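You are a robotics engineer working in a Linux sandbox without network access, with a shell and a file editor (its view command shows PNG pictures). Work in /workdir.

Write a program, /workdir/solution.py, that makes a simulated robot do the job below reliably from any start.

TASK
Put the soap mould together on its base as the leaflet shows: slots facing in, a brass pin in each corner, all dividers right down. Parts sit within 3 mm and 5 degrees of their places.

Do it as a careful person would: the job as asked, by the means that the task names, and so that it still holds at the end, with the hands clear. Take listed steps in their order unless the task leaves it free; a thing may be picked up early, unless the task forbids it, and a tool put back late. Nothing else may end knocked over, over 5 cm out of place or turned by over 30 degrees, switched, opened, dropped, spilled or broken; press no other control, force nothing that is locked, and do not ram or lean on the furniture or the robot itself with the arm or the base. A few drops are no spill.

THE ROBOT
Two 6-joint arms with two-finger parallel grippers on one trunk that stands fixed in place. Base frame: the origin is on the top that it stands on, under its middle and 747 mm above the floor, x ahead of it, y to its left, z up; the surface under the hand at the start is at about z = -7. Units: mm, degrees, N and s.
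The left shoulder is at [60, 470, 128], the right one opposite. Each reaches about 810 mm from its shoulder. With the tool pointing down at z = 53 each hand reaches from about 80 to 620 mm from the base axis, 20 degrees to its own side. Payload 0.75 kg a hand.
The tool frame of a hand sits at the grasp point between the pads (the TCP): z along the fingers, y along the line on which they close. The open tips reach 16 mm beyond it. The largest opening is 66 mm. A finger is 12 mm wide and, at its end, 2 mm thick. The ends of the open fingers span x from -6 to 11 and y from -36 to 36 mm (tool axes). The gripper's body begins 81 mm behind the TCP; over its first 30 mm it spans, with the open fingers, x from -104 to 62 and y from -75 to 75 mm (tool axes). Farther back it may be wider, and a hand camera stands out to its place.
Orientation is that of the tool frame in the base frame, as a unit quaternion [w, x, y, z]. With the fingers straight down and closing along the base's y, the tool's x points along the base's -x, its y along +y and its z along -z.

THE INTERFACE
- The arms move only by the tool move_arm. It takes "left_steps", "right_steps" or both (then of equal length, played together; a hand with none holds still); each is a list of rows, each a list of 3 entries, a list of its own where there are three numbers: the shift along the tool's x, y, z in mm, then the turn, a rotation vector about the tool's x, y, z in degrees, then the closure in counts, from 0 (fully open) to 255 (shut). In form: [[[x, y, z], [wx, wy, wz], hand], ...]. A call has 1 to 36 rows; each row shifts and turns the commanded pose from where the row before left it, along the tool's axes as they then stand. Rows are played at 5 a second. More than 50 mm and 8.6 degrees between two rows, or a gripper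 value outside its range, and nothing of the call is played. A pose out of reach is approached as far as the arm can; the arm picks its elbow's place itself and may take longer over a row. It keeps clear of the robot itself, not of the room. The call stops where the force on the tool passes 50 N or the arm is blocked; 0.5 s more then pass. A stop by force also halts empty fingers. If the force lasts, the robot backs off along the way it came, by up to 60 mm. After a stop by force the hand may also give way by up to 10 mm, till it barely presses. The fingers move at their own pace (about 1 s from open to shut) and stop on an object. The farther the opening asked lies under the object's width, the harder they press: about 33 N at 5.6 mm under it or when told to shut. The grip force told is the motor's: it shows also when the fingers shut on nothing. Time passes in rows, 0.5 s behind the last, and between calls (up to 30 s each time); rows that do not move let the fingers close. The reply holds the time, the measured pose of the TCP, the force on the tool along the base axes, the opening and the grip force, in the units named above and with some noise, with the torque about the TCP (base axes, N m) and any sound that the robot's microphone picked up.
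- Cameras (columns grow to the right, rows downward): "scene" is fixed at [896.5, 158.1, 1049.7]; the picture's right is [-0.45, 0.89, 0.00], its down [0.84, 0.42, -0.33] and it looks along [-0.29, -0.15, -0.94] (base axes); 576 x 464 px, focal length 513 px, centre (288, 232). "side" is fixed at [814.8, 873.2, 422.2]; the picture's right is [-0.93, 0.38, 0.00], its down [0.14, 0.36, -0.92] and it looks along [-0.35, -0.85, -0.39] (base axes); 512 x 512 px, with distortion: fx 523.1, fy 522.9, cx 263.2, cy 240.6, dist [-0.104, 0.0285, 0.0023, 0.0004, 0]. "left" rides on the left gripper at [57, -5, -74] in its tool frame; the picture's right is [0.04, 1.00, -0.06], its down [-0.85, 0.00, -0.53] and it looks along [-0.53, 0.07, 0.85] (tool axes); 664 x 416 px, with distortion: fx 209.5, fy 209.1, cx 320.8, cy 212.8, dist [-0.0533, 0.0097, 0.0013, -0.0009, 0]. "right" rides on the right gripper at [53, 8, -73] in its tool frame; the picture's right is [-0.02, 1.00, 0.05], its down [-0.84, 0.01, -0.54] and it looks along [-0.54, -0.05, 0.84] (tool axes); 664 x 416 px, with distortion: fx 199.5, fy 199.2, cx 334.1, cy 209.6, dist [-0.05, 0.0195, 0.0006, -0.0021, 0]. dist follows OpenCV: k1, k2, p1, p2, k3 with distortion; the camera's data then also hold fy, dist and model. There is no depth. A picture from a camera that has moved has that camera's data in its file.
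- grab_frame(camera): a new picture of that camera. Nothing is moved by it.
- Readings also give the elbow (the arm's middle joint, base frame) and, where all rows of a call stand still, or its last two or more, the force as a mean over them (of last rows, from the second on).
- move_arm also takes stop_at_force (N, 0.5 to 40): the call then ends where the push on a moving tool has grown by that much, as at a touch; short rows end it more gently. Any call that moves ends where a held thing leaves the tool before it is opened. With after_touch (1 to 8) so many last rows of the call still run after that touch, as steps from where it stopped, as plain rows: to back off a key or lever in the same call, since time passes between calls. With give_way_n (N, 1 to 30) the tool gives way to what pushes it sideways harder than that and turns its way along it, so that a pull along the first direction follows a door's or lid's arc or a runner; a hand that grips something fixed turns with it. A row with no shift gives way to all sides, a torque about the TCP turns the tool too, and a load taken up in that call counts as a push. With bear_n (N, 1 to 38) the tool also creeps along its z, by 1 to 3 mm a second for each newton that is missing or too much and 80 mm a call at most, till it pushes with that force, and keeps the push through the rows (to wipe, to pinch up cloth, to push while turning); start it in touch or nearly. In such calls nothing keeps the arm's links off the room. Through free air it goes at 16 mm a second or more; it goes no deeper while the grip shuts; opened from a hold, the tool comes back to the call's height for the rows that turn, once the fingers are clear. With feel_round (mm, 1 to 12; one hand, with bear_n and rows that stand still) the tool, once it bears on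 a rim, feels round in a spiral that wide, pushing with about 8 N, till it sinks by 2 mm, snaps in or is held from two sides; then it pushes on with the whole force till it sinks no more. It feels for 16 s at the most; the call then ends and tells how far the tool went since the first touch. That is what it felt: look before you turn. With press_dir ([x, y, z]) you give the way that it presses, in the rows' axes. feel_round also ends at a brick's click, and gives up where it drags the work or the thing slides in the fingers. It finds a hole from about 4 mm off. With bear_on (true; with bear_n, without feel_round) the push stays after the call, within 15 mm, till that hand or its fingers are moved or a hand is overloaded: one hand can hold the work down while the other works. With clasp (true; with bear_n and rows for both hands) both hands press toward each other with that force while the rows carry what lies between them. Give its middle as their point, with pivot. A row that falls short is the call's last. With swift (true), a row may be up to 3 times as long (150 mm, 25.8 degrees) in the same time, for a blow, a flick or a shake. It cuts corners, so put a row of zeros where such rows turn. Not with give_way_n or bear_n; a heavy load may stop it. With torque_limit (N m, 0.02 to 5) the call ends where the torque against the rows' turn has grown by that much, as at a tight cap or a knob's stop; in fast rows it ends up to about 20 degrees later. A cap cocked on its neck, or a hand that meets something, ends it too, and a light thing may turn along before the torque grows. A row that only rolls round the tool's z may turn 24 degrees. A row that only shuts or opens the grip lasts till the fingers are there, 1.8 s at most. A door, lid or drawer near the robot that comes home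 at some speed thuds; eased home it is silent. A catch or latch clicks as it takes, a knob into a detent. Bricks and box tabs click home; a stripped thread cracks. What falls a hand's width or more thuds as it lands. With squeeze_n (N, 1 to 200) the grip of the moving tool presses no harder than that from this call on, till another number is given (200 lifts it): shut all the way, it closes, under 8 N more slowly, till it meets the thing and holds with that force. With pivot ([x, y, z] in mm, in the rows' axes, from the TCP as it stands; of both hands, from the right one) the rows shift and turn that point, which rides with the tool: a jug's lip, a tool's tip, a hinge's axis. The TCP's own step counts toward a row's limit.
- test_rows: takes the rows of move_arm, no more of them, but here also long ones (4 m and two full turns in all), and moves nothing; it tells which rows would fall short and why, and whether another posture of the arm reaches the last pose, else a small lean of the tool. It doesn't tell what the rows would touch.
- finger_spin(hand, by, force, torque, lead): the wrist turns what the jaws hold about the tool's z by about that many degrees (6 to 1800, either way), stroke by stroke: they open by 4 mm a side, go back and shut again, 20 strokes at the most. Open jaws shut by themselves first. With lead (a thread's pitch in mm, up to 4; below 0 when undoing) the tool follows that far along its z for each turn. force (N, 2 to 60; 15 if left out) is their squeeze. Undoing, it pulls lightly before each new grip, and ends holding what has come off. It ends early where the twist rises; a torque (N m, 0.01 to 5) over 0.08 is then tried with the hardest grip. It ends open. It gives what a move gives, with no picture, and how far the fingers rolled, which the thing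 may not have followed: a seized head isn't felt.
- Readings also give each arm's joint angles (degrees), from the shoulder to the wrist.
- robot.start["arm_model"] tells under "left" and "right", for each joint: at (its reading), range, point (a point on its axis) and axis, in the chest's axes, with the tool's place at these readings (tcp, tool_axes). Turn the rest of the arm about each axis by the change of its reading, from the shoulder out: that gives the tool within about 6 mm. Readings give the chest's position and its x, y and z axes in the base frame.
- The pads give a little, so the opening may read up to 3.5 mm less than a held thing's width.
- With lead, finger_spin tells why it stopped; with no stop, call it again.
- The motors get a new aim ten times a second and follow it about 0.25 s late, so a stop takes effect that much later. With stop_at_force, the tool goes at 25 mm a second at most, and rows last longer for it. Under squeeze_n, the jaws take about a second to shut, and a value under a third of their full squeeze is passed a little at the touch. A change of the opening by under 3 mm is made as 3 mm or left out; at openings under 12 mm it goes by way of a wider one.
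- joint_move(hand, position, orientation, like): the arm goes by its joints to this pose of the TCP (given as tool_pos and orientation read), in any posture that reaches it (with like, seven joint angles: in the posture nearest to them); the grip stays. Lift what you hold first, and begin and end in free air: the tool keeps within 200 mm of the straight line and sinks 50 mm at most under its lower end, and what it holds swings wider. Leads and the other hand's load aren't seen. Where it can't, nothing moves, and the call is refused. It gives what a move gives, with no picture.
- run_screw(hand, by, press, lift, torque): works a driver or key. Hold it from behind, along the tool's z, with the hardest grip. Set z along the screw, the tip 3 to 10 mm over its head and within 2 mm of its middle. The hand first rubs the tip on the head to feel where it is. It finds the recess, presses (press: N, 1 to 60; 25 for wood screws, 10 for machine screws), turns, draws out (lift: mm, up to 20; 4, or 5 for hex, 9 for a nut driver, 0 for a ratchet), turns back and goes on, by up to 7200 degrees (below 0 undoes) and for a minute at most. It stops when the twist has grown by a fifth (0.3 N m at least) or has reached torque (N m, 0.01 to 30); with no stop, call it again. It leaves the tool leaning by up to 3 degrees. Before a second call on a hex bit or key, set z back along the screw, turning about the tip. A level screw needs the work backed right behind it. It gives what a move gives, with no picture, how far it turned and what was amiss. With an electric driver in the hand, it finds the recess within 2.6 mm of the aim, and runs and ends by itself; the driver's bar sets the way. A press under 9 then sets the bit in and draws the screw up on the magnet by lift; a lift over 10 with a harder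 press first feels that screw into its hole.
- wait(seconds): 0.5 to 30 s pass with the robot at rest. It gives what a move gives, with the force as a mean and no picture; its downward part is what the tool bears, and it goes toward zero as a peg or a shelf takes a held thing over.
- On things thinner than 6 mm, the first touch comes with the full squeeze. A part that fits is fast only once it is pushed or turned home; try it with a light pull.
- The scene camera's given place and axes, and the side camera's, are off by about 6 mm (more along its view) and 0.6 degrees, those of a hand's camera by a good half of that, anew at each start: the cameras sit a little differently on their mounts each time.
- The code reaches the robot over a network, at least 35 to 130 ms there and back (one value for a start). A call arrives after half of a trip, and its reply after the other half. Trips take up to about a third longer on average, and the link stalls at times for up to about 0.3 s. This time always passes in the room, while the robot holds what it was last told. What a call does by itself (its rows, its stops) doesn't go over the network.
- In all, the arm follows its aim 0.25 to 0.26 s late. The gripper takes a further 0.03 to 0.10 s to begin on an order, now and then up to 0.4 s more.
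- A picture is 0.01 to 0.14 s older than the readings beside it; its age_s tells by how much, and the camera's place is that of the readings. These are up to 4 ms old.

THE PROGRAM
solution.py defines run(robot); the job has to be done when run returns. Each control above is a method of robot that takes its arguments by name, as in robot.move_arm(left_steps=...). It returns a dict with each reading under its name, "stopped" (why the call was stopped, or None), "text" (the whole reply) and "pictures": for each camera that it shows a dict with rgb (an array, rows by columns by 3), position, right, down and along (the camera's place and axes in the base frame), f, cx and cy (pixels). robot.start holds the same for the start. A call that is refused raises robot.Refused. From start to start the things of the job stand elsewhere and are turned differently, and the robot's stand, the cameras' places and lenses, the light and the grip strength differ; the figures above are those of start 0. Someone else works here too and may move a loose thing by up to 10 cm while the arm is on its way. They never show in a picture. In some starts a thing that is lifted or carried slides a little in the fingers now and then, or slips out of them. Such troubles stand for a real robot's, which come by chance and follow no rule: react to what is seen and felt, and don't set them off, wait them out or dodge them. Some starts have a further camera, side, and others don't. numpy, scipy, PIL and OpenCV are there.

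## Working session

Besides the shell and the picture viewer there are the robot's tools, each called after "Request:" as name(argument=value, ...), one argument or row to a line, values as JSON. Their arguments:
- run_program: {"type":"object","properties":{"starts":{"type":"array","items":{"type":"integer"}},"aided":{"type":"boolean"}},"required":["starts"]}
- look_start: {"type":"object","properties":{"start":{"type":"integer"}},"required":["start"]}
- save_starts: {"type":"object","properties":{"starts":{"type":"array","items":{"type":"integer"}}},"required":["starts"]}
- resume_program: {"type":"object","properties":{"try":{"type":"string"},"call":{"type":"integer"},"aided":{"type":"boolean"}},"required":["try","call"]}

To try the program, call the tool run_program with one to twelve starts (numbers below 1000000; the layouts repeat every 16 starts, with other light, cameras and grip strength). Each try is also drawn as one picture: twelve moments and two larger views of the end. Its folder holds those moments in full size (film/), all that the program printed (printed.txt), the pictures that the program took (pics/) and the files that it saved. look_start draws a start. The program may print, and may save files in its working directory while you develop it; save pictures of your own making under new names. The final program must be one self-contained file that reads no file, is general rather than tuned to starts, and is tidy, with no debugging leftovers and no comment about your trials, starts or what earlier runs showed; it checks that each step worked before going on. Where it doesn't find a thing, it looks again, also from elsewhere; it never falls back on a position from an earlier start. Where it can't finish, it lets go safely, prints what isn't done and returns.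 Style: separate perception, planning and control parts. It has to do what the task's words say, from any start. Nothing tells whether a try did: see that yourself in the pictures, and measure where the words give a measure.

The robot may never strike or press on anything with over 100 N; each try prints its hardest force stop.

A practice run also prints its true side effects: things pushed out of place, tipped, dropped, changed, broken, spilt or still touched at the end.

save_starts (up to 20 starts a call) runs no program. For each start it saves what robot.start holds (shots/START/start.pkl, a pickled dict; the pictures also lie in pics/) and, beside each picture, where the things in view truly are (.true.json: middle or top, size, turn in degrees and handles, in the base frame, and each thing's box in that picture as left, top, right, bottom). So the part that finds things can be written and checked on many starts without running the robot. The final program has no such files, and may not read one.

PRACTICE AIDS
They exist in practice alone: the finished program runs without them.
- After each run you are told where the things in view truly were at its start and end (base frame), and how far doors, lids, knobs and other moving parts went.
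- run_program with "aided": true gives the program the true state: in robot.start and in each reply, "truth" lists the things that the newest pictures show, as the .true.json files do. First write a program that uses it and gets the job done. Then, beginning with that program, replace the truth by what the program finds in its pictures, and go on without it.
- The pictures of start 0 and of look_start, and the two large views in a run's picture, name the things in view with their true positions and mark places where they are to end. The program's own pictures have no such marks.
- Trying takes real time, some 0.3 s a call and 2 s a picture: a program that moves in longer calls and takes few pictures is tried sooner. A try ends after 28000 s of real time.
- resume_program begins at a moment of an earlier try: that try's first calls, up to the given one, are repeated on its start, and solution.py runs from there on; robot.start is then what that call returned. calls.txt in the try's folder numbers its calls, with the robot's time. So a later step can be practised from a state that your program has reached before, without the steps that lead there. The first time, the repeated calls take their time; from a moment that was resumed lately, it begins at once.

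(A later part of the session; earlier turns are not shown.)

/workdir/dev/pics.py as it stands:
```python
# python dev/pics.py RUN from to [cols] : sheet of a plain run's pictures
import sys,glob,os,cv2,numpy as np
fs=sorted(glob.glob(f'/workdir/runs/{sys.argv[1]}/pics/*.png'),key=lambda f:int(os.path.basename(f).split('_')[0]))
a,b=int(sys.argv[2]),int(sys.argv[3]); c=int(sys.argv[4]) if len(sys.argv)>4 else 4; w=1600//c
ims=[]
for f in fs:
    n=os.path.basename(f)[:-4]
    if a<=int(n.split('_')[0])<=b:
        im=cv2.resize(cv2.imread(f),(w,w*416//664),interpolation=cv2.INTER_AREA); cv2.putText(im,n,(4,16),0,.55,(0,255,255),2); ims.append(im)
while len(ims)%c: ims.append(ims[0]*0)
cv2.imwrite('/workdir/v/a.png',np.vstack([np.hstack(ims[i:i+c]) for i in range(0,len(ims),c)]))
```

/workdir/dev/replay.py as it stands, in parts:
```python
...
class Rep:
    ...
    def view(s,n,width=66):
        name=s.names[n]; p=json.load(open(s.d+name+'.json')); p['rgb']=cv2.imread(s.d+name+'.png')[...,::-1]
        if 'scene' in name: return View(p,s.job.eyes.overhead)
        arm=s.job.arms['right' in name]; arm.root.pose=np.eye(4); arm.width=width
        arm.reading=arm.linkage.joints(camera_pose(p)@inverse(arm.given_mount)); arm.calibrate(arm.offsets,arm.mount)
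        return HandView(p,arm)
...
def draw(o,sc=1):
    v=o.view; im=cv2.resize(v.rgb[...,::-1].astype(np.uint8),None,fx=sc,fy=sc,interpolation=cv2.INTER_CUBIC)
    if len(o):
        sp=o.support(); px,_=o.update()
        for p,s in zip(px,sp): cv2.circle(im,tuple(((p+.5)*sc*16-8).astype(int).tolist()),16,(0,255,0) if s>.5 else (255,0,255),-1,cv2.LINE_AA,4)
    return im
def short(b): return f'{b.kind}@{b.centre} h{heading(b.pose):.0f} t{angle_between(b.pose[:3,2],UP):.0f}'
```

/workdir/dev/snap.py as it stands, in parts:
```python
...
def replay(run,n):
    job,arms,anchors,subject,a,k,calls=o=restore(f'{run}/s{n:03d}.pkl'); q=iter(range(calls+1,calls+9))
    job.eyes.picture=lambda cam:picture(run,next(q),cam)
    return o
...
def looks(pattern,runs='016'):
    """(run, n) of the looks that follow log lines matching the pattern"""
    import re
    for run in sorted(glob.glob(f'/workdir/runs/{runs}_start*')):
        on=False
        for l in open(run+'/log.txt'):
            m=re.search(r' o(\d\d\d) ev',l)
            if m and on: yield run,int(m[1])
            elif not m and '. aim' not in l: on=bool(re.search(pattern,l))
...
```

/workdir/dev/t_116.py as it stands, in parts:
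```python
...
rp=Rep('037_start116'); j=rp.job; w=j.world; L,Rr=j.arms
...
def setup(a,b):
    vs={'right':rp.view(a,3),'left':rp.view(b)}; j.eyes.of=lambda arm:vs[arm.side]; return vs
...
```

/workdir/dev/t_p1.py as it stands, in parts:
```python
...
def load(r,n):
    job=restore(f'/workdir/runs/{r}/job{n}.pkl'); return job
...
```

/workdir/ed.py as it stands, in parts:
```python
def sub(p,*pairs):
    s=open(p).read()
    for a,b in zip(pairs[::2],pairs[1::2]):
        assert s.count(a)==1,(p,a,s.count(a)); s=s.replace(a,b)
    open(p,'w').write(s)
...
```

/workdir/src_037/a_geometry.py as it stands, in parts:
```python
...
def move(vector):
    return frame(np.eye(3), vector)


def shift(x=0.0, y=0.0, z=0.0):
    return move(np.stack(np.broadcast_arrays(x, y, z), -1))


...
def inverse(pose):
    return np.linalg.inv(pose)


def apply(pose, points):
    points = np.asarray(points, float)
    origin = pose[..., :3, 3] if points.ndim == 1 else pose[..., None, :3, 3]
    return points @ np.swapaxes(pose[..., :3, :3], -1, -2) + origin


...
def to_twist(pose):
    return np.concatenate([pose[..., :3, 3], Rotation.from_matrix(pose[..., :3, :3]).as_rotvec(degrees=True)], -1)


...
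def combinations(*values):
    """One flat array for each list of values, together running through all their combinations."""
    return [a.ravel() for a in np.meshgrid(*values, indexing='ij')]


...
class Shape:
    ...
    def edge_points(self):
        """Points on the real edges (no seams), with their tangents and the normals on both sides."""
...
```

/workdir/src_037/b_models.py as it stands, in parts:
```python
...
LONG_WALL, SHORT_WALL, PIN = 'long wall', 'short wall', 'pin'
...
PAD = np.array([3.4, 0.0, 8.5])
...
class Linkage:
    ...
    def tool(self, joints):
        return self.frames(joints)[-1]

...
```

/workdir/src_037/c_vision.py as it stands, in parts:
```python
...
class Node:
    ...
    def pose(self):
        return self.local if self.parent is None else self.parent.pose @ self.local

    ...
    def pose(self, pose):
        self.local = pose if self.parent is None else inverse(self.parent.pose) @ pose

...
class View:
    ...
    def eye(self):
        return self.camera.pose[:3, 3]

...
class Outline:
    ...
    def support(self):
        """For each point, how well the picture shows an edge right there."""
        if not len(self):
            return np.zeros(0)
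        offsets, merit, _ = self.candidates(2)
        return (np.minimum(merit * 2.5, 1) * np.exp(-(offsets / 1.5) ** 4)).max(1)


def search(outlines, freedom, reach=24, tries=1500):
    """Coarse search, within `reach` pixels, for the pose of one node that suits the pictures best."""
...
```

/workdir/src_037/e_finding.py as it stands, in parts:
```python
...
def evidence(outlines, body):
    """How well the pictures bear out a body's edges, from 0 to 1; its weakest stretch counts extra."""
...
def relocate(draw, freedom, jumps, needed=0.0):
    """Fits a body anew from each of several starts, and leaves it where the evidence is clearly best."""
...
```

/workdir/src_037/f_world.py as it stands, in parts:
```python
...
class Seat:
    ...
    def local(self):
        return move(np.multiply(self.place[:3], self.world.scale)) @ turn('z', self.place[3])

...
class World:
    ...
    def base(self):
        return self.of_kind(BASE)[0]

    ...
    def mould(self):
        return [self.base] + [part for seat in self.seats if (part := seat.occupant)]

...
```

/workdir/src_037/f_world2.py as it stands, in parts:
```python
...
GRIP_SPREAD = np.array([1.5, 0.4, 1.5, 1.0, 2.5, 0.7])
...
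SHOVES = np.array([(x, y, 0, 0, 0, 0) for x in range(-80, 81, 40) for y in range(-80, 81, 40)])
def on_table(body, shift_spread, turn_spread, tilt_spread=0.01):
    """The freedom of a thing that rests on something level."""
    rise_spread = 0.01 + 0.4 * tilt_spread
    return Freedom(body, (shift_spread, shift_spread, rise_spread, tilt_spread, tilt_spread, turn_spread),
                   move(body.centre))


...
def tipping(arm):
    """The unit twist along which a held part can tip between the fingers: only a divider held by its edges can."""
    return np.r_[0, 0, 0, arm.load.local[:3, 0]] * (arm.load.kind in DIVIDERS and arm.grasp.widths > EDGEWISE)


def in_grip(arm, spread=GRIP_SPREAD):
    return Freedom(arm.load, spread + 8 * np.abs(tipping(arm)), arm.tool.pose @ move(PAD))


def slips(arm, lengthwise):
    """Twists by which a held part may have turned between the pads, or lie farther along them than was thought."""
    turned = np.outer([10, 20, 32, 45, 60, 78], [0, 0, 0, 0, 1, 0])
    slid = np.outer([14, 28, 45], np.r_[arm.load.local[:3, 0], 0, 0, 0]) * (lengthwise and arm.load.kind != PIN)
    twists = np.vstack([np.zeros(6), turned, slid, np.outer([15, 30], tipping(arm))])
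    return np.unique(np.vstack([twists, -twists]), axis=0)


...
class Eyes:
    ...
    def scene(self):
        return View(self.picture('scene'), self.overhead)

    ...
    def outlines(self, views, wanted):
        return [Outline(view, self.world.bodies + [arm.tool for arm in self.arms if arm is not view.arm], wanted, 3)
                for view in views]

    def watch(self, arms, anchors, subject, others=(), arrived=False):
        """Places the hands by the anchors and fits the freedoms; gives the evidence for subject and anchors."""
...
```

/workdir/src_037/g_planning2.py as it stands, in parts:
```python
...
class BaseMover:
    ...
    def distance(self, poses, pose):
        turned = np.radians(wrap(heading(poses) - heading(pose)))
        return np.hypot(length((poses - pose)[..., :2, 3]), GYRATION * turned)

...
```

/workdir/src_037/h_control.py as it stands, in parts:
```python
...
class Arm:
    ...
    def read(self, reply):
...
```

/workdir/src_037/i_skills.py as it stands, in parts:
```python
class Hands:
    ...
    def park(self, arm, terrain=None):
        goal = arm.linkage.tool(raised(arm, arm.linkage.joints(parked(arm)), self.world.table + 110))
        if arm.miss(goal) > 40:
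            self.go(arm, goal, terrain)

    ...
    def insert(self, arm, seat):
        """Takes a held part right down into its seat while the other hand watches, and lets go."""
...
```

View /workdir/v/a.png

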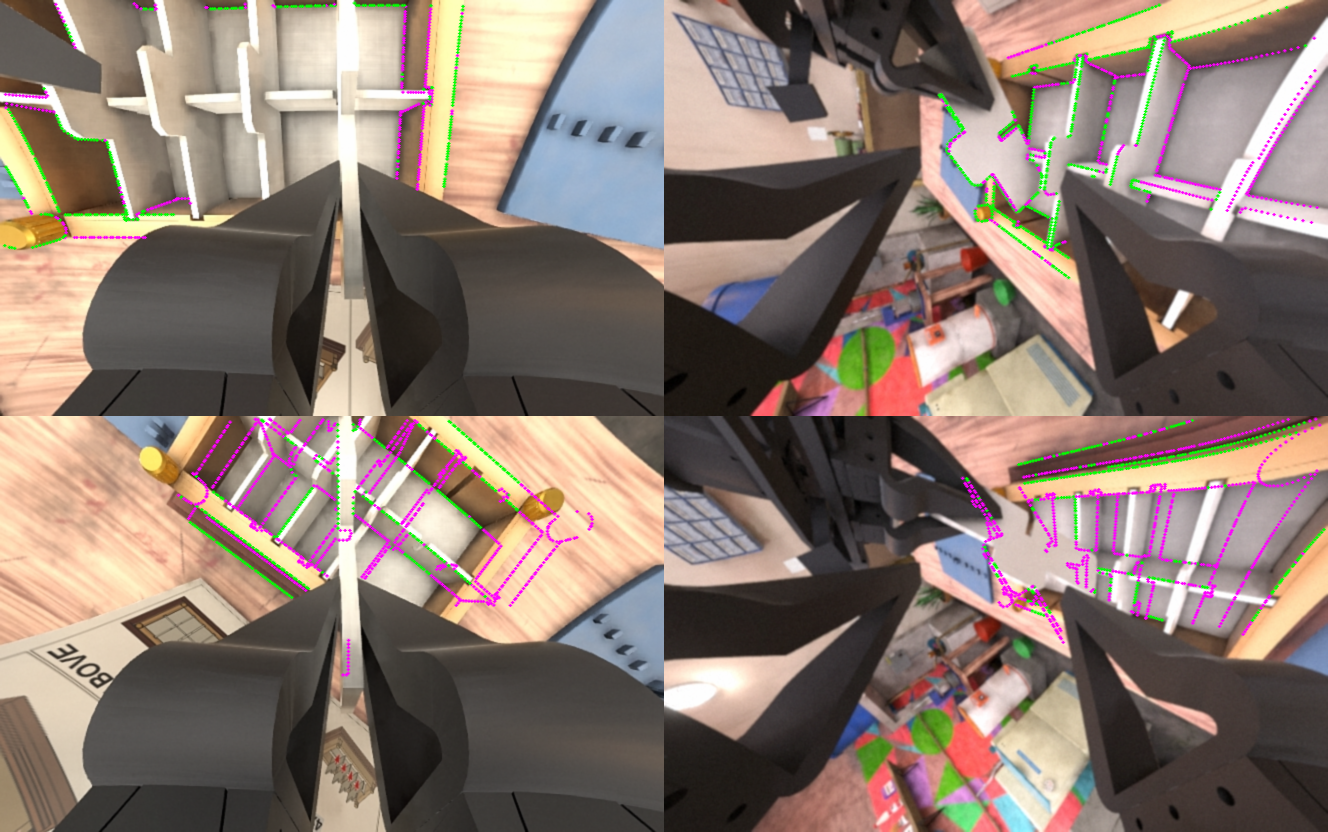

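```bash
cd /workdir; for s in 130 118 119; do ls runs/037_start$s/pics | grep scene.png | sort -n | tr '\n' ' '; echo; done; python - <<'E'
import glob,cv2,numpy as np,os
ims=[]
for s,k in ((130,2),(118,5)):
    fs=sorted(glob.glob(f'/workdir/runs/037_start{s}/pics/*scene.png'),key=lambda f:int(os.path.basename(f).split('_')[0]))
    for f in fs[-k:]:
        im=cv2.imread(f)[110:360,60:460].copy(); cv2.putText(im,f'{s}:'+os.path.basename(f)[:3],(4,16),0,.55,(0,255,255),2); ims.append(im)
ims.append(ims[0]*0)
cv2.imwrite('/workdir/v/a.png',np.vstack([np.hstack(ims[:4]),np.hstack(ims[4:])]))
E
```

```text
000_scene.png 005_scene.png 006_scene.png 064_scene.png 073_scene.png 
000_scene.png 004_scene.png 005_scene.png 066_scene.png 083_scene.png 147_scene.png 379_scene.png 768_scene.png 
000_scene.png 005_scene.png 006_scene.png 062_scene.png 281_scene.png 449_scene.png 793_scene.png 
```

View /workdir/v/a.png

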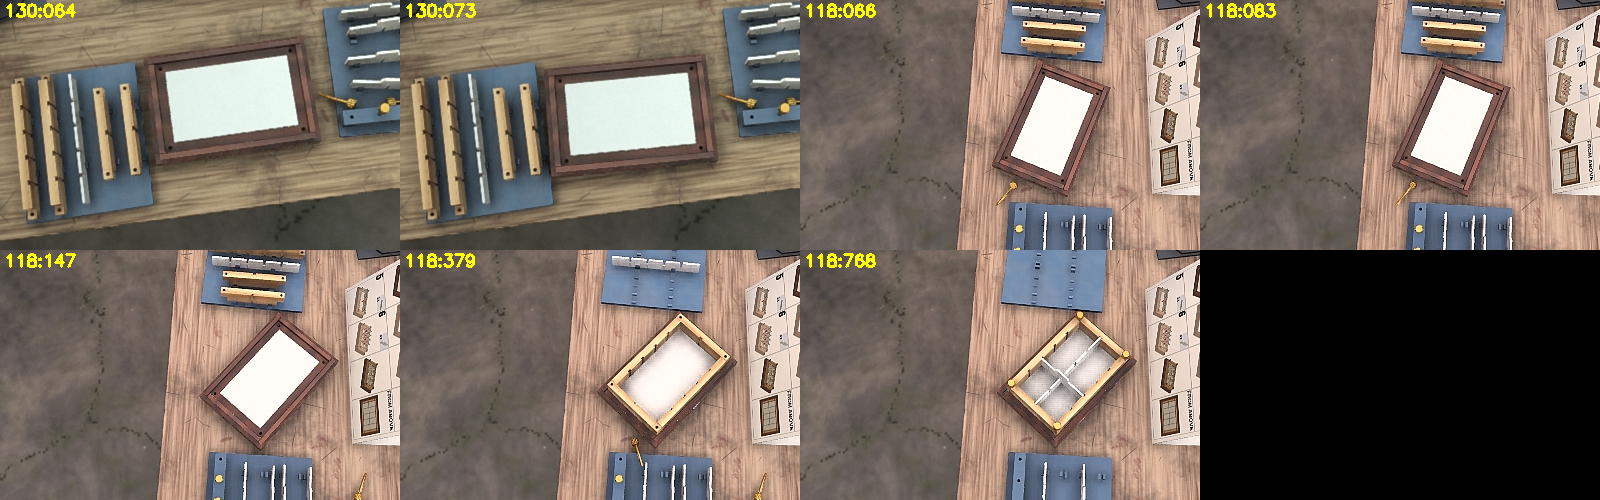

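```bash
cd /workdir; export OMP_NUM_THREADS=1 OPENBLAS_NUM_THREADS=1; cat > /tmp/e.py <<'E'
import sys; sys.path.insert(0,'/workdir')
from ed import sub
sub('src/f_world2.py',
'''def slips(arm, lengthwise):
    """Twists by which a held part may have turned between the pads, or lie farther along them than was thought."""
    turned = np.outer([10, 20, 32, 45, 60, 78], [0, 0, 0, 0, 1, 0])
    slid = np.outer([14, 28, 45], np.r_[arm.load.local[:3, 0], 0, 0, 0]) * (lengthwise and arm.load.kind != PIN)
    twists = np.vstack([np.zeros(6), turned, slid, np.outer([15, 30], tipping(arm))])
''','''def slips(arm, well_seen):
    """Twists by which a held part may have turned between the pads or, where it is well seen, have slid far."""
    part, sliding = arm.load, well_seen and arm.load.kind != PIN
    depth, angle = combinations((0, 13, -13) if sliding and part.in_doubt else [0], (0, 10, 20, 32, 45, 60, 78))
    twists = np.vstack([np.c_[depth, angle] @ np.eye(6)[[2, 4]], np.outer([15, 30], tipping(arm)),
                        np.outer([14, 28, 45], np.r_[part.local[:3, 0], 0, 0, 0]) * sliding])
''')
E
python /tmp/e.py; python build.py; cd dev; sed -i 's/^w.base.pose=shift(432,-3.*/w.base.pose=shift(432,-3,w.base.pose[2,3])@turn("z",94+180*round((heading(w.base.pose)-94)\/180))/' t_116.py; cat > t_show.py <<'E'
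from snap import *
import re,time
for run in sorted(glob.glob('/workdir/runs/03[0-6]_start*')+glob.glob('/workdir/runs/029*')):
    if not os.path.exists(run+'/log.txt'): continue
    L=open(run+'/log.txt').read().split('\n')
    for i,l in enumerate(L):
        if ' SHOW ' in l:
            m=next((re.search(r' o(\d\d\d) ev (\S+) \S+ d (\[.*?\])',x) for x in L[i:i+6] if ' ev ' in x and ' o' in x),None)
            if not m: continue
            job,arms,anchors,subject,a,k,calls=replay(run,int(m[1])); l0=subject.node.local; t=time.process_time()
            r=job.eyes.watch(arms,anchors,subject,*a,**k); b=subject.node
            print(run[14:],m[1],b.kind[:5],'old',m[2],m[3],'new %.2f'%r[0],to_twist(inverse(subject.offset)@inverse(l0)@b.local@subject.offset).round().astype(int),'%.0fs'%(time.process_time()-t))
E
python t_show.py
```

```text
029_start16 005 cross old 0.66 [0.7 0.2 1.4 0.7 -1.0 0.0] new 0.66 [ 1  0  1  1 -1  0] 5s
029_start16 022 cross old 0.79 [0.1 0.1 -0.1 0.7 -0.6 0.0] new 0.79 [ 0  0  0  1 -1  0] 0s
029_start16 027 cross old 0.63 [-0.4 -0.3 1.3 -0.1 0.5 0.4] new 0.63 [0 0 1 0 0 0] 5s
029_start16 029 cross old 0.58 [0.1 -0.1 0.1 -0.1 0.0 0.0] new 0.58 [0 0 0 0 0 0] 5s
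029_start16 045 cross old 0.78 [0.1 0.0 -0.1 0.5 -0.7 0.1] new 0.78 [ 0  0  0  1 -1  0] 1s
029_start19 005 cross old 0.62 [-0.3 0.0 -0.1 0.5 -0.0 0.1] new 0.62 [0 0 0 1 0 0] 5s
029_start19 028 cross old 0.59 [-0.1 0.1 -0.5 -0.1 -0.2 0.0] new 0.59 [0 0 0 0 0 0] 5s
029_start19 031 cross old 0.43 [-0.1 -0.0 -0.3 -0.1 -0.2 0.1] new 0.43 [0 0 0 0 0 0] 5s
029_start19 038 cross old 0.75 [-0.8 -0.0 1.4 -0.5 -0.5 0.3] new 0.75 [-1  0  1 -1  0  0] 0s
029_start23 005 cross old 0.78 [-2.2 0.1 1.7 0.7 -0.6 -0.0] new 0.78 [-2  0  2  1 -1  0] 0s
029_start23 024 cross old 0.74 [0.0 0.1 0.1 0.6 -0.5 0.0] new 0.74 [0 0 0 1 0 0] 0s
029_start23 037 cross old 0.83 [-0.1 -0.0 0.3 0.2 -0.1 -0.1] new 0.83 [0 0 0 0 0 0] 1s
029_start23 047 cross old 0.79 [0.1 -0.1 0.2 -0.4 -0.2 -0.1] new 0.79 [0 0 0 0 0 0] 1s
029_start24 005 cross old 0.62 [-0.5 0.1 1.0 1.0 -0.8 -0.0] new 0.62 [-1  0  1  1 -1  0] 5s
029_start24 023 cross old 0.72 [-0.1 -0.1 0.3 -0.4 -0.2 0.0] new 0.72 [0 0 0 0 0 0] 1s
029_start24 072 cross old 0.73 [-0.1 0.0 0.2 0.4 -0.1 -0.1] new 0.73 [0 0 0 0 0 0] 0s
029_start28 005 cross old 0.62 [0.4 -0.0 6.7 0.5 0.3 -0.0] new 0.62 [0 0 7 0 0 0] 5s
029_start28 041 cross old 0.65 [-0.1 -0.0 0.2 -0.3 -0.0 -0.0] new 0.65 [0 0 0 0 0 0] 6s
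029_start31 005 cross old 0.61 [-0.6 0.1 0.8 0.7 -0.1 0.0] new 0.61 [-1  0  1  1  0  0] 5s
030_start51 097 long  old 0.42 [-0.8 -0.1 1.9 -0.4 -8.9 -0.5] new 0.42 [-1  0  2  0 -9  0] 6s
031_start67 161 cross old 0.74 [-1.1 -0.4 0.8 0.5 8.1 1.2] new 0.74 [-1  0  1  0  8  1] 1s
031_start74 070 pin old 0.72 [-0.4 -0.4 0.9 2.8 1.0 -0.0] new 0.72 [0 0 1 3 1 0] 2s
034_start100 070 pin old 0.75 [0.1 -0.3 0.2 -0.8 -0.2 0.3] new 0.75 [ 0  0  0 -1  0  0] 1s
034_start114 110 cross old 0.65 [0.2 0.2 -0.5 0.6 -0.2 0.2] new 0.65 [ 0  0 -1  1  0  0] 5s
034_start114 113 cross old 0.56 [0.1 -0.1 -0.5 0.6 -0.1 0.0] new 0.56 [0 0 0 1 0 0] 5s
034_start114 150 cross old 0.13 [-3.6 0.0 -4.8 -4.4 0.6 0.7] new 0.13 [-4  0 -5 -4  1  1] 6s
034_start114 154 cross old 0.10 [-3.0 0.2 0.6 9.4 1.0 -0.8] new 0.54 [ -3   0  -3 -15  29  13] 7s
034_start114 158 cross old 0.06 [1.3 1.0 -1.3 8.1 -1.7 -2.4] new 0.06 [ 1  1 -1  8 -2 -2] 7s
034_start90 007 cross old 0.71 [1.5 0.1 3.8 0.9 2.0 -0.1] new 0.71 [1 0 4 1 2 0] 0s
036_start114 108 cross old 0.73 [-0.3 -0.1 1.1 0.3 -0.4 -0.0] new 0.73 [0 0 1 0 0 0] 1s
036_start117 117 cross old 0.58 [-0.1 -0.2 0.4 -1.0 -0.2 0.3] new 0.58 [ 0  0  0 -1  0  0] 6s
036_start92 088 pin old 0.81 [0.9 -0.1 1.9 -0.5 -0.2 -0.1] new 0.81 [1 0 2 0 0 0] 0s
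036_start96 112 cross old 0.65 [0.3 0.4 -1.0 -1.7 0.2 -0.2] new 0.65 [ 0  0 -1 -2  0  0] 6s
```

```bash
cd /workdir/dev; export OMP_NUM_THREADS=1 OPENBLAS_NUM_THREADS=1; cat > t_116b.py <<'E'
from t_116 import *
rp.park(); w.bodies.remove(part)
for n in (452,789,816):
    sc=rp.view(n); group=w.mould if n>452 else w.mould[:5]; d=partial(j.eyes.outlines,[sc],group); e0=evidence(d(),w.base); relocate(d,on_table(w.base,18,5),SHOVES); print(n,e0,evidence(d(),w.base),short(w.base))
    if n==789:
        vs=[rp.view(k) for k in (792,796,798)]; p789=w.base.pose; print([round(np.mean(o.support()),2) for o in j.eyes.outlines(vs,w.mould)])
        ims=[draw(o) for o in j.eyes.outlines(vs[::2],w.mould)]; rp.park()
w.base.pose=p789; w.bodies.append(part); ims=[np.hstack(ims)]
for anchors in (w.mould,):
    vs=setup(803,804); part.local=l0; part.in_doubt=True
    r=j.eyes.watch([Rr,L],anchors,in_grip(Rr,1.5*GRIP_SPREAD),arrived=True); print(r[:2],to_twist(move(-PAD)@part.local@inverse(l0)@move(PAD)),[to_twist(inverse(a.tool.local)@a.tool.pose) for a in j.arms])
    ims.append(np.hstack([draw(o) for o in r.outlines]))
cv2.imwrite('/workdir/v/a.png',np.vstack(ims))
E
python t_116b.py | sed 's/np.float64//g'
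```

```text
base@[437.1  -8.8  12.5] h-88 t0
tool in seat [-40.5  -1.   86.8 176.4   0.5  31.8] [ 0.3 -0.  -0.9]
tool in seat [-44.6  -0.1  94.9 172.5  -1.3  47.7] [ 0.5 -0.  -0.9]
452 0.7409958486525532 0.7409958486525532 base@[437.1  -8.8  12.5] h-88 t0
789 0.7065679243256129 0.7065679243256129 base@[437.1  -8.8  12.5] h-88 t0
[(0.48), (0.59), (0.7)]
816 0.21068169448910976 0.7566808922312727 base@[432.9  16.   12.5] h-88 t0
((0.14548066163630843), (0.29950301564838816)) [-1.1 -0.2  7.8  0.3 -5.4 -0.1] [array([-3.4,  4.3, -2.8, -0.4,  0.2, -0. ]), array([ 3.7,  0. ,  3.6, -0.2,  0.2,  0.1])]
```

View /workdir/v/a.png

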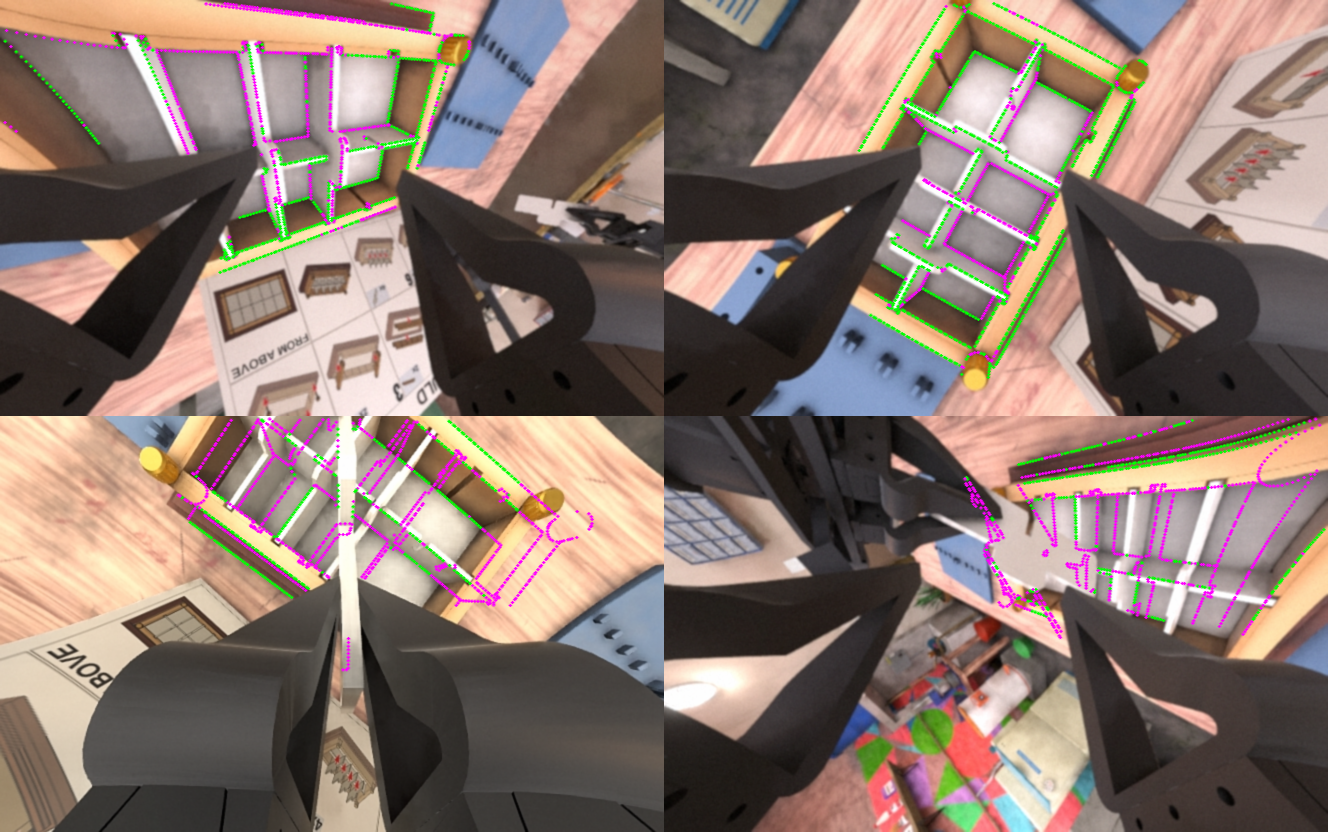

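```bash
cd /workdir/dev; export OMP_NUM_THREADS=1 OPENBLAS_NUM_THREADS=1; cat > t_116c.py <<'E'
from t_116 import *
p789=w.base.pose; w.base.pose=shift(432.9-437.1,16+8.8)@p789
vs=setup(803,804); part.local=l0; part.in_doubt=True
low=lambda:apply(part.pose,part.shape.corners)[apply(part.pose,part.shape.corners)[:,2].argmin()]
print('believed low',low(),'pad',apply(Rr.tool.pose,PAD),'tops: wall',w.base.pose[2,3]+46*w.scale,'tab',w.base.pose[2,3]+64.5*w.scale)
r=j.eyes.watch([Rr,L],w.mould,in_grip(Rr,1.5*GRIP_SPREAD),arrived=True); print(r[:2],to_twist(move(-PAD)@part.local@inverse(l0)@move(PAD)),'low',low())
pts=apply(part.pose,part.shape.edge_points[0]); print(sorted((round(b.shape.distance(apply(inverse(b.pose),pts)).min(),1),b.kind) for b in w.mould)[:3])
E
python t_116c.py | sed 's/np.float64//g' | tail -3
```

```text
believed low [335.3 -41.3 126. ] pad [357.3 -26.8 161.4] tops: wall 72.29983952554394 tab 91.47644328476605
((0.4826225873852226), (0.6096550730167547)) [  9.3   0.3 -14.5   0.4 -46.4  -0.7] low [412.9  19.6  85.4]
[((9.8), 'cross divider'), ((13.4), 'cross divider'), ((14.8), 'long divider')]
```

```bash
cd /workdir; ls; wc -l src/*; diff -r src src_037
```

```text
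__pycache__
build.py
crop.py
dev
ed.py
mont.py
pics
runs
shots
solution.py
src
src_016
src_028
src_030
src_031
src_032
src_034
src_036
src_037
start0
tr.py
v
      0 src/__pycache__
    209 src/a_geometry.py
    214 src/b_models.py
    360 src/c_vision.py
    128 src/d_calibration.py
    383 src/e_finding.py
    177 src/f_world.py
    181 src/f_world2.py
    216 src/g_planning.py
    500 src/g_planning2.py
    195 src/h_control.py
    178 src/h_control2.py
    212 src/i_skills.py
    268 src/j_job.py
   3221 total
diff -r src/f_world2.py src_037/f_world2.py
30,35c30,34
< def slips(arm, well_seen):
<     """Twists by which a held part may have turned between the pads or, where it is well seen, have slid far."""
<     part, sliding = arm.load, well_seen and arm.load.kind != PIN
<     depth, angle = combinations((0, 13, -13) if sliding and part.in_doubt else [0], (0, 10, 20, 32, 45, 60, 78))
<     twists = np.vstack([np.c_[depth, angle] @ np.eye(6)[[2, 4]], np.outer([15, 30], tipping(arm)),
<                         np.outer([14, 28, 45], np.r_[part.local[:3, 0], 0, 0, 0]) * sliding])
---
> def slips(arm, lengthwise):
>     """Twists by which a held part may have turned between the pads, or lie farther along them than was thought."""
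>     turned = np.outer([10, 20, 32, 45, 60, 78], [0, 0, 0, 0, 1, 0])
>     slid = np.outer([14, 28, 45], np.r_[arm.load.local[:3, 0], 0, 0, 0]) * (lengthwise and arm.load.kind != PIN)
>     twists = np.vstack([np.zeros(6), turned, slid, np.outer([15, 30], tipping(arm))])wc: src/__pycache__: Is a directory
```

```bash
cd /workdir; cat src/g_planning.py
```

```text
# ======================================================================================================
# Planning: reach, obstacles, routes and viewpoints
# ======================================================================================================

ARM_RADIUS = 35
JOINT_RANGE = np.array([(-150, 150), (-90, 64), (33, 158), (-165, 165), (13, 120), (-166, 166)])


def strain(joints):
    """Zero for an easy posture, rising toward the joints' limits and infinite beyond them."""
    room = np.minimum(joints - JOINT_RANGE[:, 0], JOINT_RANGE[:, 1] - joints)
    return np.where((room < 0).any(-1), np.inf, (np.clip(1 - room / 12, 0, 1) ** 2).sum(-1))


def tightness(room, least, ample):
    """Zero for ample room, rising to one at the least that will do, and infinite below that."""
    return np.where(room < least, np.inf, np.clip((ample - room) / (ample - least), 0, 1))


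def reach(arm, tools, lift, terrain):
    """The strain of working at these tool poses and of rising straight from them, clear of things and of the arm."""
    low, high = arm.linkage.joints(tools), arm.linkage.joints(shift(z=lift) @ tools)
    costs = np.where(np.abs(high - low).max(-1) < 50, (strain(low) + strain(high)) / 2, np.inf)
    able = np.isfinite(costs)
    hand = apply(tools[able], HAND_BALLS[:, :3]) - arm.linkage.shoulder
    costs[able] += (tightness(terrain.headroom(underside(arm, low[able]), ARM_RADIUS), 0, 20)
                    + 2 * tightness((length(hand[..., :2]) - HAND_BALLS[:, 3]).min(-1), 110, 210) ** 2)
    return costs


@cache
def hand_points(width):
    """Points on a hand: dense ones on the fingers, sparse ones on the rest."""
    fingers = whole_fingers(width)
    fine, coarse = skin(fingers, 3.0), skin(fingers, 7.0)
    return np.vstack([fine[fine[:, 2] > -14], coarse[coarse[:, 2] <= -14]]), skin(palm_solids(), 16.0)


def underside(arm, joints):
    """Points under the upper arm and the forearm."""
    places = np.stack([f[..., :3, 3] for f in arm.linkage.frames(joints)[1:4]], -2)
    return np.concatenate(np.linspace(places[..., :2, :], places[..., 1:, :], 12)[3:], -2) - ARM_RADIUS * UP


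def slices(corners, count):
    """A solid cut across into so many."""
    return [np.vstack(pair) for pair in itertools.pairwise(np.linspace(*np.split(corners, 2), count + 1))]


class Terrain:
    """How high the obstacles reach over each square millimetre of the table."""

    CORNER, SIZE = np.array([-50, -800]), np.array([950, 1600])
    TRUNK = Node('trunk', np.eye(4), Shape([box((-60, 40), (-200, 200), (0, 900), BLACK)]))

    def __init__(self, table, bodies):
        self.table = table
        self.maps = {0: np.full(self.SIZE[::-1], table, np.float32)}
        solids = [piece for body in (self.TRUNK, *bodies) for corners in body.shape.solids
                  for piece in slices(apply(body.pose, corners), 6 if body.kind == PIN else 1)]
        for corners in sorted(solids, key=lambda c: c[:, 2].max()):
            outline = cv2.convexHull(((corners[:, :2] - self.CORNER) * 16).astype(np.int32))
            cv2.fillConvexPoly(self.maps[0], outline, float(max(corners[:, 2].max(), table)), shift=4)

    def headroom(self, points, margin):
        """The least height of each set of points over the obstacles within a margin of them."""
        if margin not in self.maps:
            disc = cv2.getStructuringElement(cv2.MORPH_ELLIPSE, (2 * margin + 1, 2 * margin + 1))
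            self.maps[margin] = cv2.dilate(self.maps[0], disc)
        cells = np.clip(points[..., :2] - self.CORNER + 0.5, 0, self.SIZE - 1).astype(int)
        return (points[..., 2] - self.maps[margin][cells[..., 1], cells[..., 0]]).min(-1)

    def crowding(self, tools, width, opening):
        """Zero where a hand has room to come down and shut, more where it is tight, infinite where not."""
        fingers, palm = (apply(tools, points) for points in hand_points(round(opening)))
        shut = apply(tools, fingertip_shape(round(width + 2)).corners)
        touching = np.maximum(-self.headroom(fingers, 0), 0)
        blocked = (touching > 3.5) | (self.headroom(shut, 0) < -0.7) | (self.headroom(palm, 7) < 4)
        tight = (touching / 4 + sum(0.4 * (self.headroom(fingers, margin) < -2) for margin in (1, 2, 4))
                 + 0.5 * (self.headroom(palm, 15) < 12))
        return np.where(blocked, np.inf, tight)


def surroundings(world, *ignored):
    return Terrain(world.table, [body for body in world.bodies if body not in ignored])


def swept_points(arm, joints):
    """Points on the arm, its hand and what it holds."""
    points = [p[::3] for p in hand_points(FULL_OPENING)] + [hand_points(0)[0][::9]]
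    if arm.load is not None:
        points.append(apply(arm.load.local, arm.load.shape.edge_points[0][::8]))
    line = underside(arm, joints)
    sides = ARM_RADIUS * np.array([(0, 0, 0), (1, 0, 0), (-1, 0, 0), (0, 1, 0), (0, -1, 0)])
    return np.concatenate([apply(arm.linkage.tool(joints), np.vstack(points)), *(line + side for side in sides)], -2)


def raised(arm, joints, level):
    """The posture with hand and load above a level, drawn in as far as the arm's length requires."""
    tool = shift(z=max(0, level - swept_points(arm, joints)[:, 2].min())) @ arm.linkage.tool(joints)
    wrist = arm.linkage.wrist(tool)
    excess = max(0, length(wrist[:2]) - np.sqrt(max(595 ** 2 - wrist[2] ** 2, 0)))
    found = arm.linkage.joints(shift(*(-excess * unit(wrist[:2]))) @ tool)
    return np.clip(joints + np.clip(wrap(found - joints), -50, 50), *JOINT_RANGE.T)


def balls(arm, joints):
    """Centres and radii of balls that cover an arm and its hand."""
    frames = arm.linkage.frames(joints)
    forearm = np.moveaxis(np.linspace(frames[2][..., :3, 3], frames[3][..., :3, 3], 7), 0, -2)
    return np.concatenate([apply(frames[5], HAND_BALLS[:, :3]), forearm], -2), np.r_[HAND_BALLS[:, 3], [42] * 7]


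def loaded_balls(arm, joints):
    """Balls that also cover what the hand holds."""
    centres, radii = balls(arm, joints)
    if arm.load is None:
        return centres, radii
    load = apply(arm.linkage.tool(joints) @ arm.load.local, arm.load.shape.edge_points[0][::12])
    return np.concatenate([centres, load], -2), np.r_[radii, [4] * load.shape[-2]]


def gap(first, second):
    """The least distance between two sets of balls."""
    (a, r), (b, s) = first, second
    return (length(a[..., :, None, :] - b[..., None, :, :]) - r[:, None] - s).min((-1, -2))


def route(arm, goal, terrain, other):
    """Postures that lead to a tool pose, over all obstacles and past the other arm's balls; and the room left."""
    start, end = arm.joints, arm.linkage.joints(goal)
    best, most = None, -np.inf
    for level in (0, 120, 160, 200, 250, 310):
        a, b = (raised(arm, joints, terrain.table + level) for joints in (start, end))
        across = np.linspace(a, b, 40)
        whole = np.vstack([np.linspace(start, a, 6), across, np.linspace(b, end, 6)])
        room = min(terrain.headroom(swept_points(arm, across), 15).min(),
                   gap(loaded_balls(arm, whole), other).min() + 5)
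        if room > most + 3:
            best, most = [a, b, end], room
        if room > min(25, 5 + np.abs(end - start).max()):
            break
    return best, most


def parked(arm):
    return move(arm.linkage.shoulder) @ turn('z', 35 * arm.outward) @ shift(260, 0, 70) @ POINTING_DOWN


def overlooks(arm):
    """Poses high over the table, for looking before anything on it is known."""
    swings = turn('z', np.array([-15, -55]) * arm.outward)
    return move(arm.linkage.shoulder) @ swings @ shift(300, 0, 215) @ POINTING_DOWN


def viewpoints(arm, target, terrain, distances, slants, dip=22):
    """Tool poses, well clear of everything, whose camera sees a target above the fingertips."""
    distance, slant, bearing, roll = combinations(distances, slants, np.arange(0, 360, 20), np.arange(0, 360, 30))
    cameras = (move(target) @ turn('z', bearing) @ turn('y', slant) @ shift(z=distance) @ turn('z', roll)
               @ POINTING_DOWN @ turn('x', -dip))
    tools = cameras @ inverse(arm.mount)
    joints = arm.linkage.joints(tools)
    sight = np.moveaxis(np.linspace(target, cameras[:, :3, 3], 16), 0, 1)
    easy = (strain(joints) < 0.6) & (terrain.headroom(sight[:, 7:], 15) > -15)
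    tools, joints = tools[easy], joints[easy]
    return tools[terrain.headroom(swept_points(arm, joints), 25) > 22]


def varied(arm, tools, traits, count):
    """So many of these poses, as unlike in their traits as can be, in a short tour."""
    chosen = [int(length(traits - np.median(traits, 0)).argmin())] if len(tools) else []
    while len(chosen) < min(count, len(tools)):
        chosen.append(int(length(traits[:, None] - traits[chosen]).min(1).argmax()))
    return sorted(tools[chosen], key=lambda tool: arm.linkage.joints(tool)[5] * np.sign(1e-3 - arm.joints[5]))


def calibration_poses(arm, target, terrain, count):
    """Views of a target in postures that differ in every joint."""
    for distance, slants in ((235, (0, 15, 30, 42)), (320, (15, 30, 42, 52))):
        tools = viewpoints(arm, target, terrain, [distance], slants)
        if len(tools) > 6 * count:
            break
    return varied(arm, tools, arm.linkage.joints(tools) * (2, 2, 1.5, 1, 1.5, 0.5), count)


def search_poses(arm, target, terrain, count):
    """Views of a target from several sides, as steep as the arm's reach allows."""
    for distance, slants in ((220, (0, 12, 24)), (240, (12, 24, 36)), (300, (24, 36, 48)), (400, (36, 48, 58))):
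        tools = viewpoints(arm, target, terrain, [distance], slants)
        if len(tools) > 12 * count:
            break
    return varied(arm, tools, np.hstack([(tools @ arm.mount)[:, :3, 3], 20 * tools[:, :3, 1]]), count)


def lookouts(watcher, worker, poses, points, terrain, bearing):
    """Poses, the best first, for watching points of a held part while it goes through these poses.

    The bearing is counted from the line on which the holding hand closes.
    """
    part, points = worker.load, apply(poses[0], points)
    target = points.mean(0) + 12 * UP
    tools = viewpoints(watcher, target, terrain, (150, 190, 240, 300, 380), (30, 42, 54, 66), 14)
    joints, eyes = watcher.linkage.joints(tools), (tools @ watcher.mount)[:, :3, 3]
    working = [loaded_balls(worker, worker.linkage.joints(pose @ inverse(part.local))) for pose in poses]
    room = np.min([gap(balls(watcher, joints), other) for other in working], 0)
    centres, radii = (a[:len(HAND_BALLS) + 7] for a in working[0])
    sight = points - eyes[:, None]
    offsets = centres - eyes[:, None, None]
    along = np.minimum(np.sum(offsets * unit(sight)[:, :, None], -1), length(sight)[..., None])
    hidden = (length(offsets - along[..., None] * unit(sight)[:, :, None]) < radii + 8).any(-1).mean(-1)
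    askew = angle_between((eyes - target)[:, :2], worker.tool.pose[:2, 1]) - bearing
    slant, roll = angle_between(eyes - target, UP), np.abs(joints[:, 5] - watcher.joints[5])
    costs = (length(eyes - target) / 110 + 1.6 * np.sin(np.radians(askew)) ** 2 + 3 * hidden + strain(joints)
             + ((slant - 55) / 30) ** 2 + (slant > 60) * (part.kind in DIVIDERS) + roll / 400)
    return [tools[k] for k in np.argsort(costs) if room[k] > 35]
```

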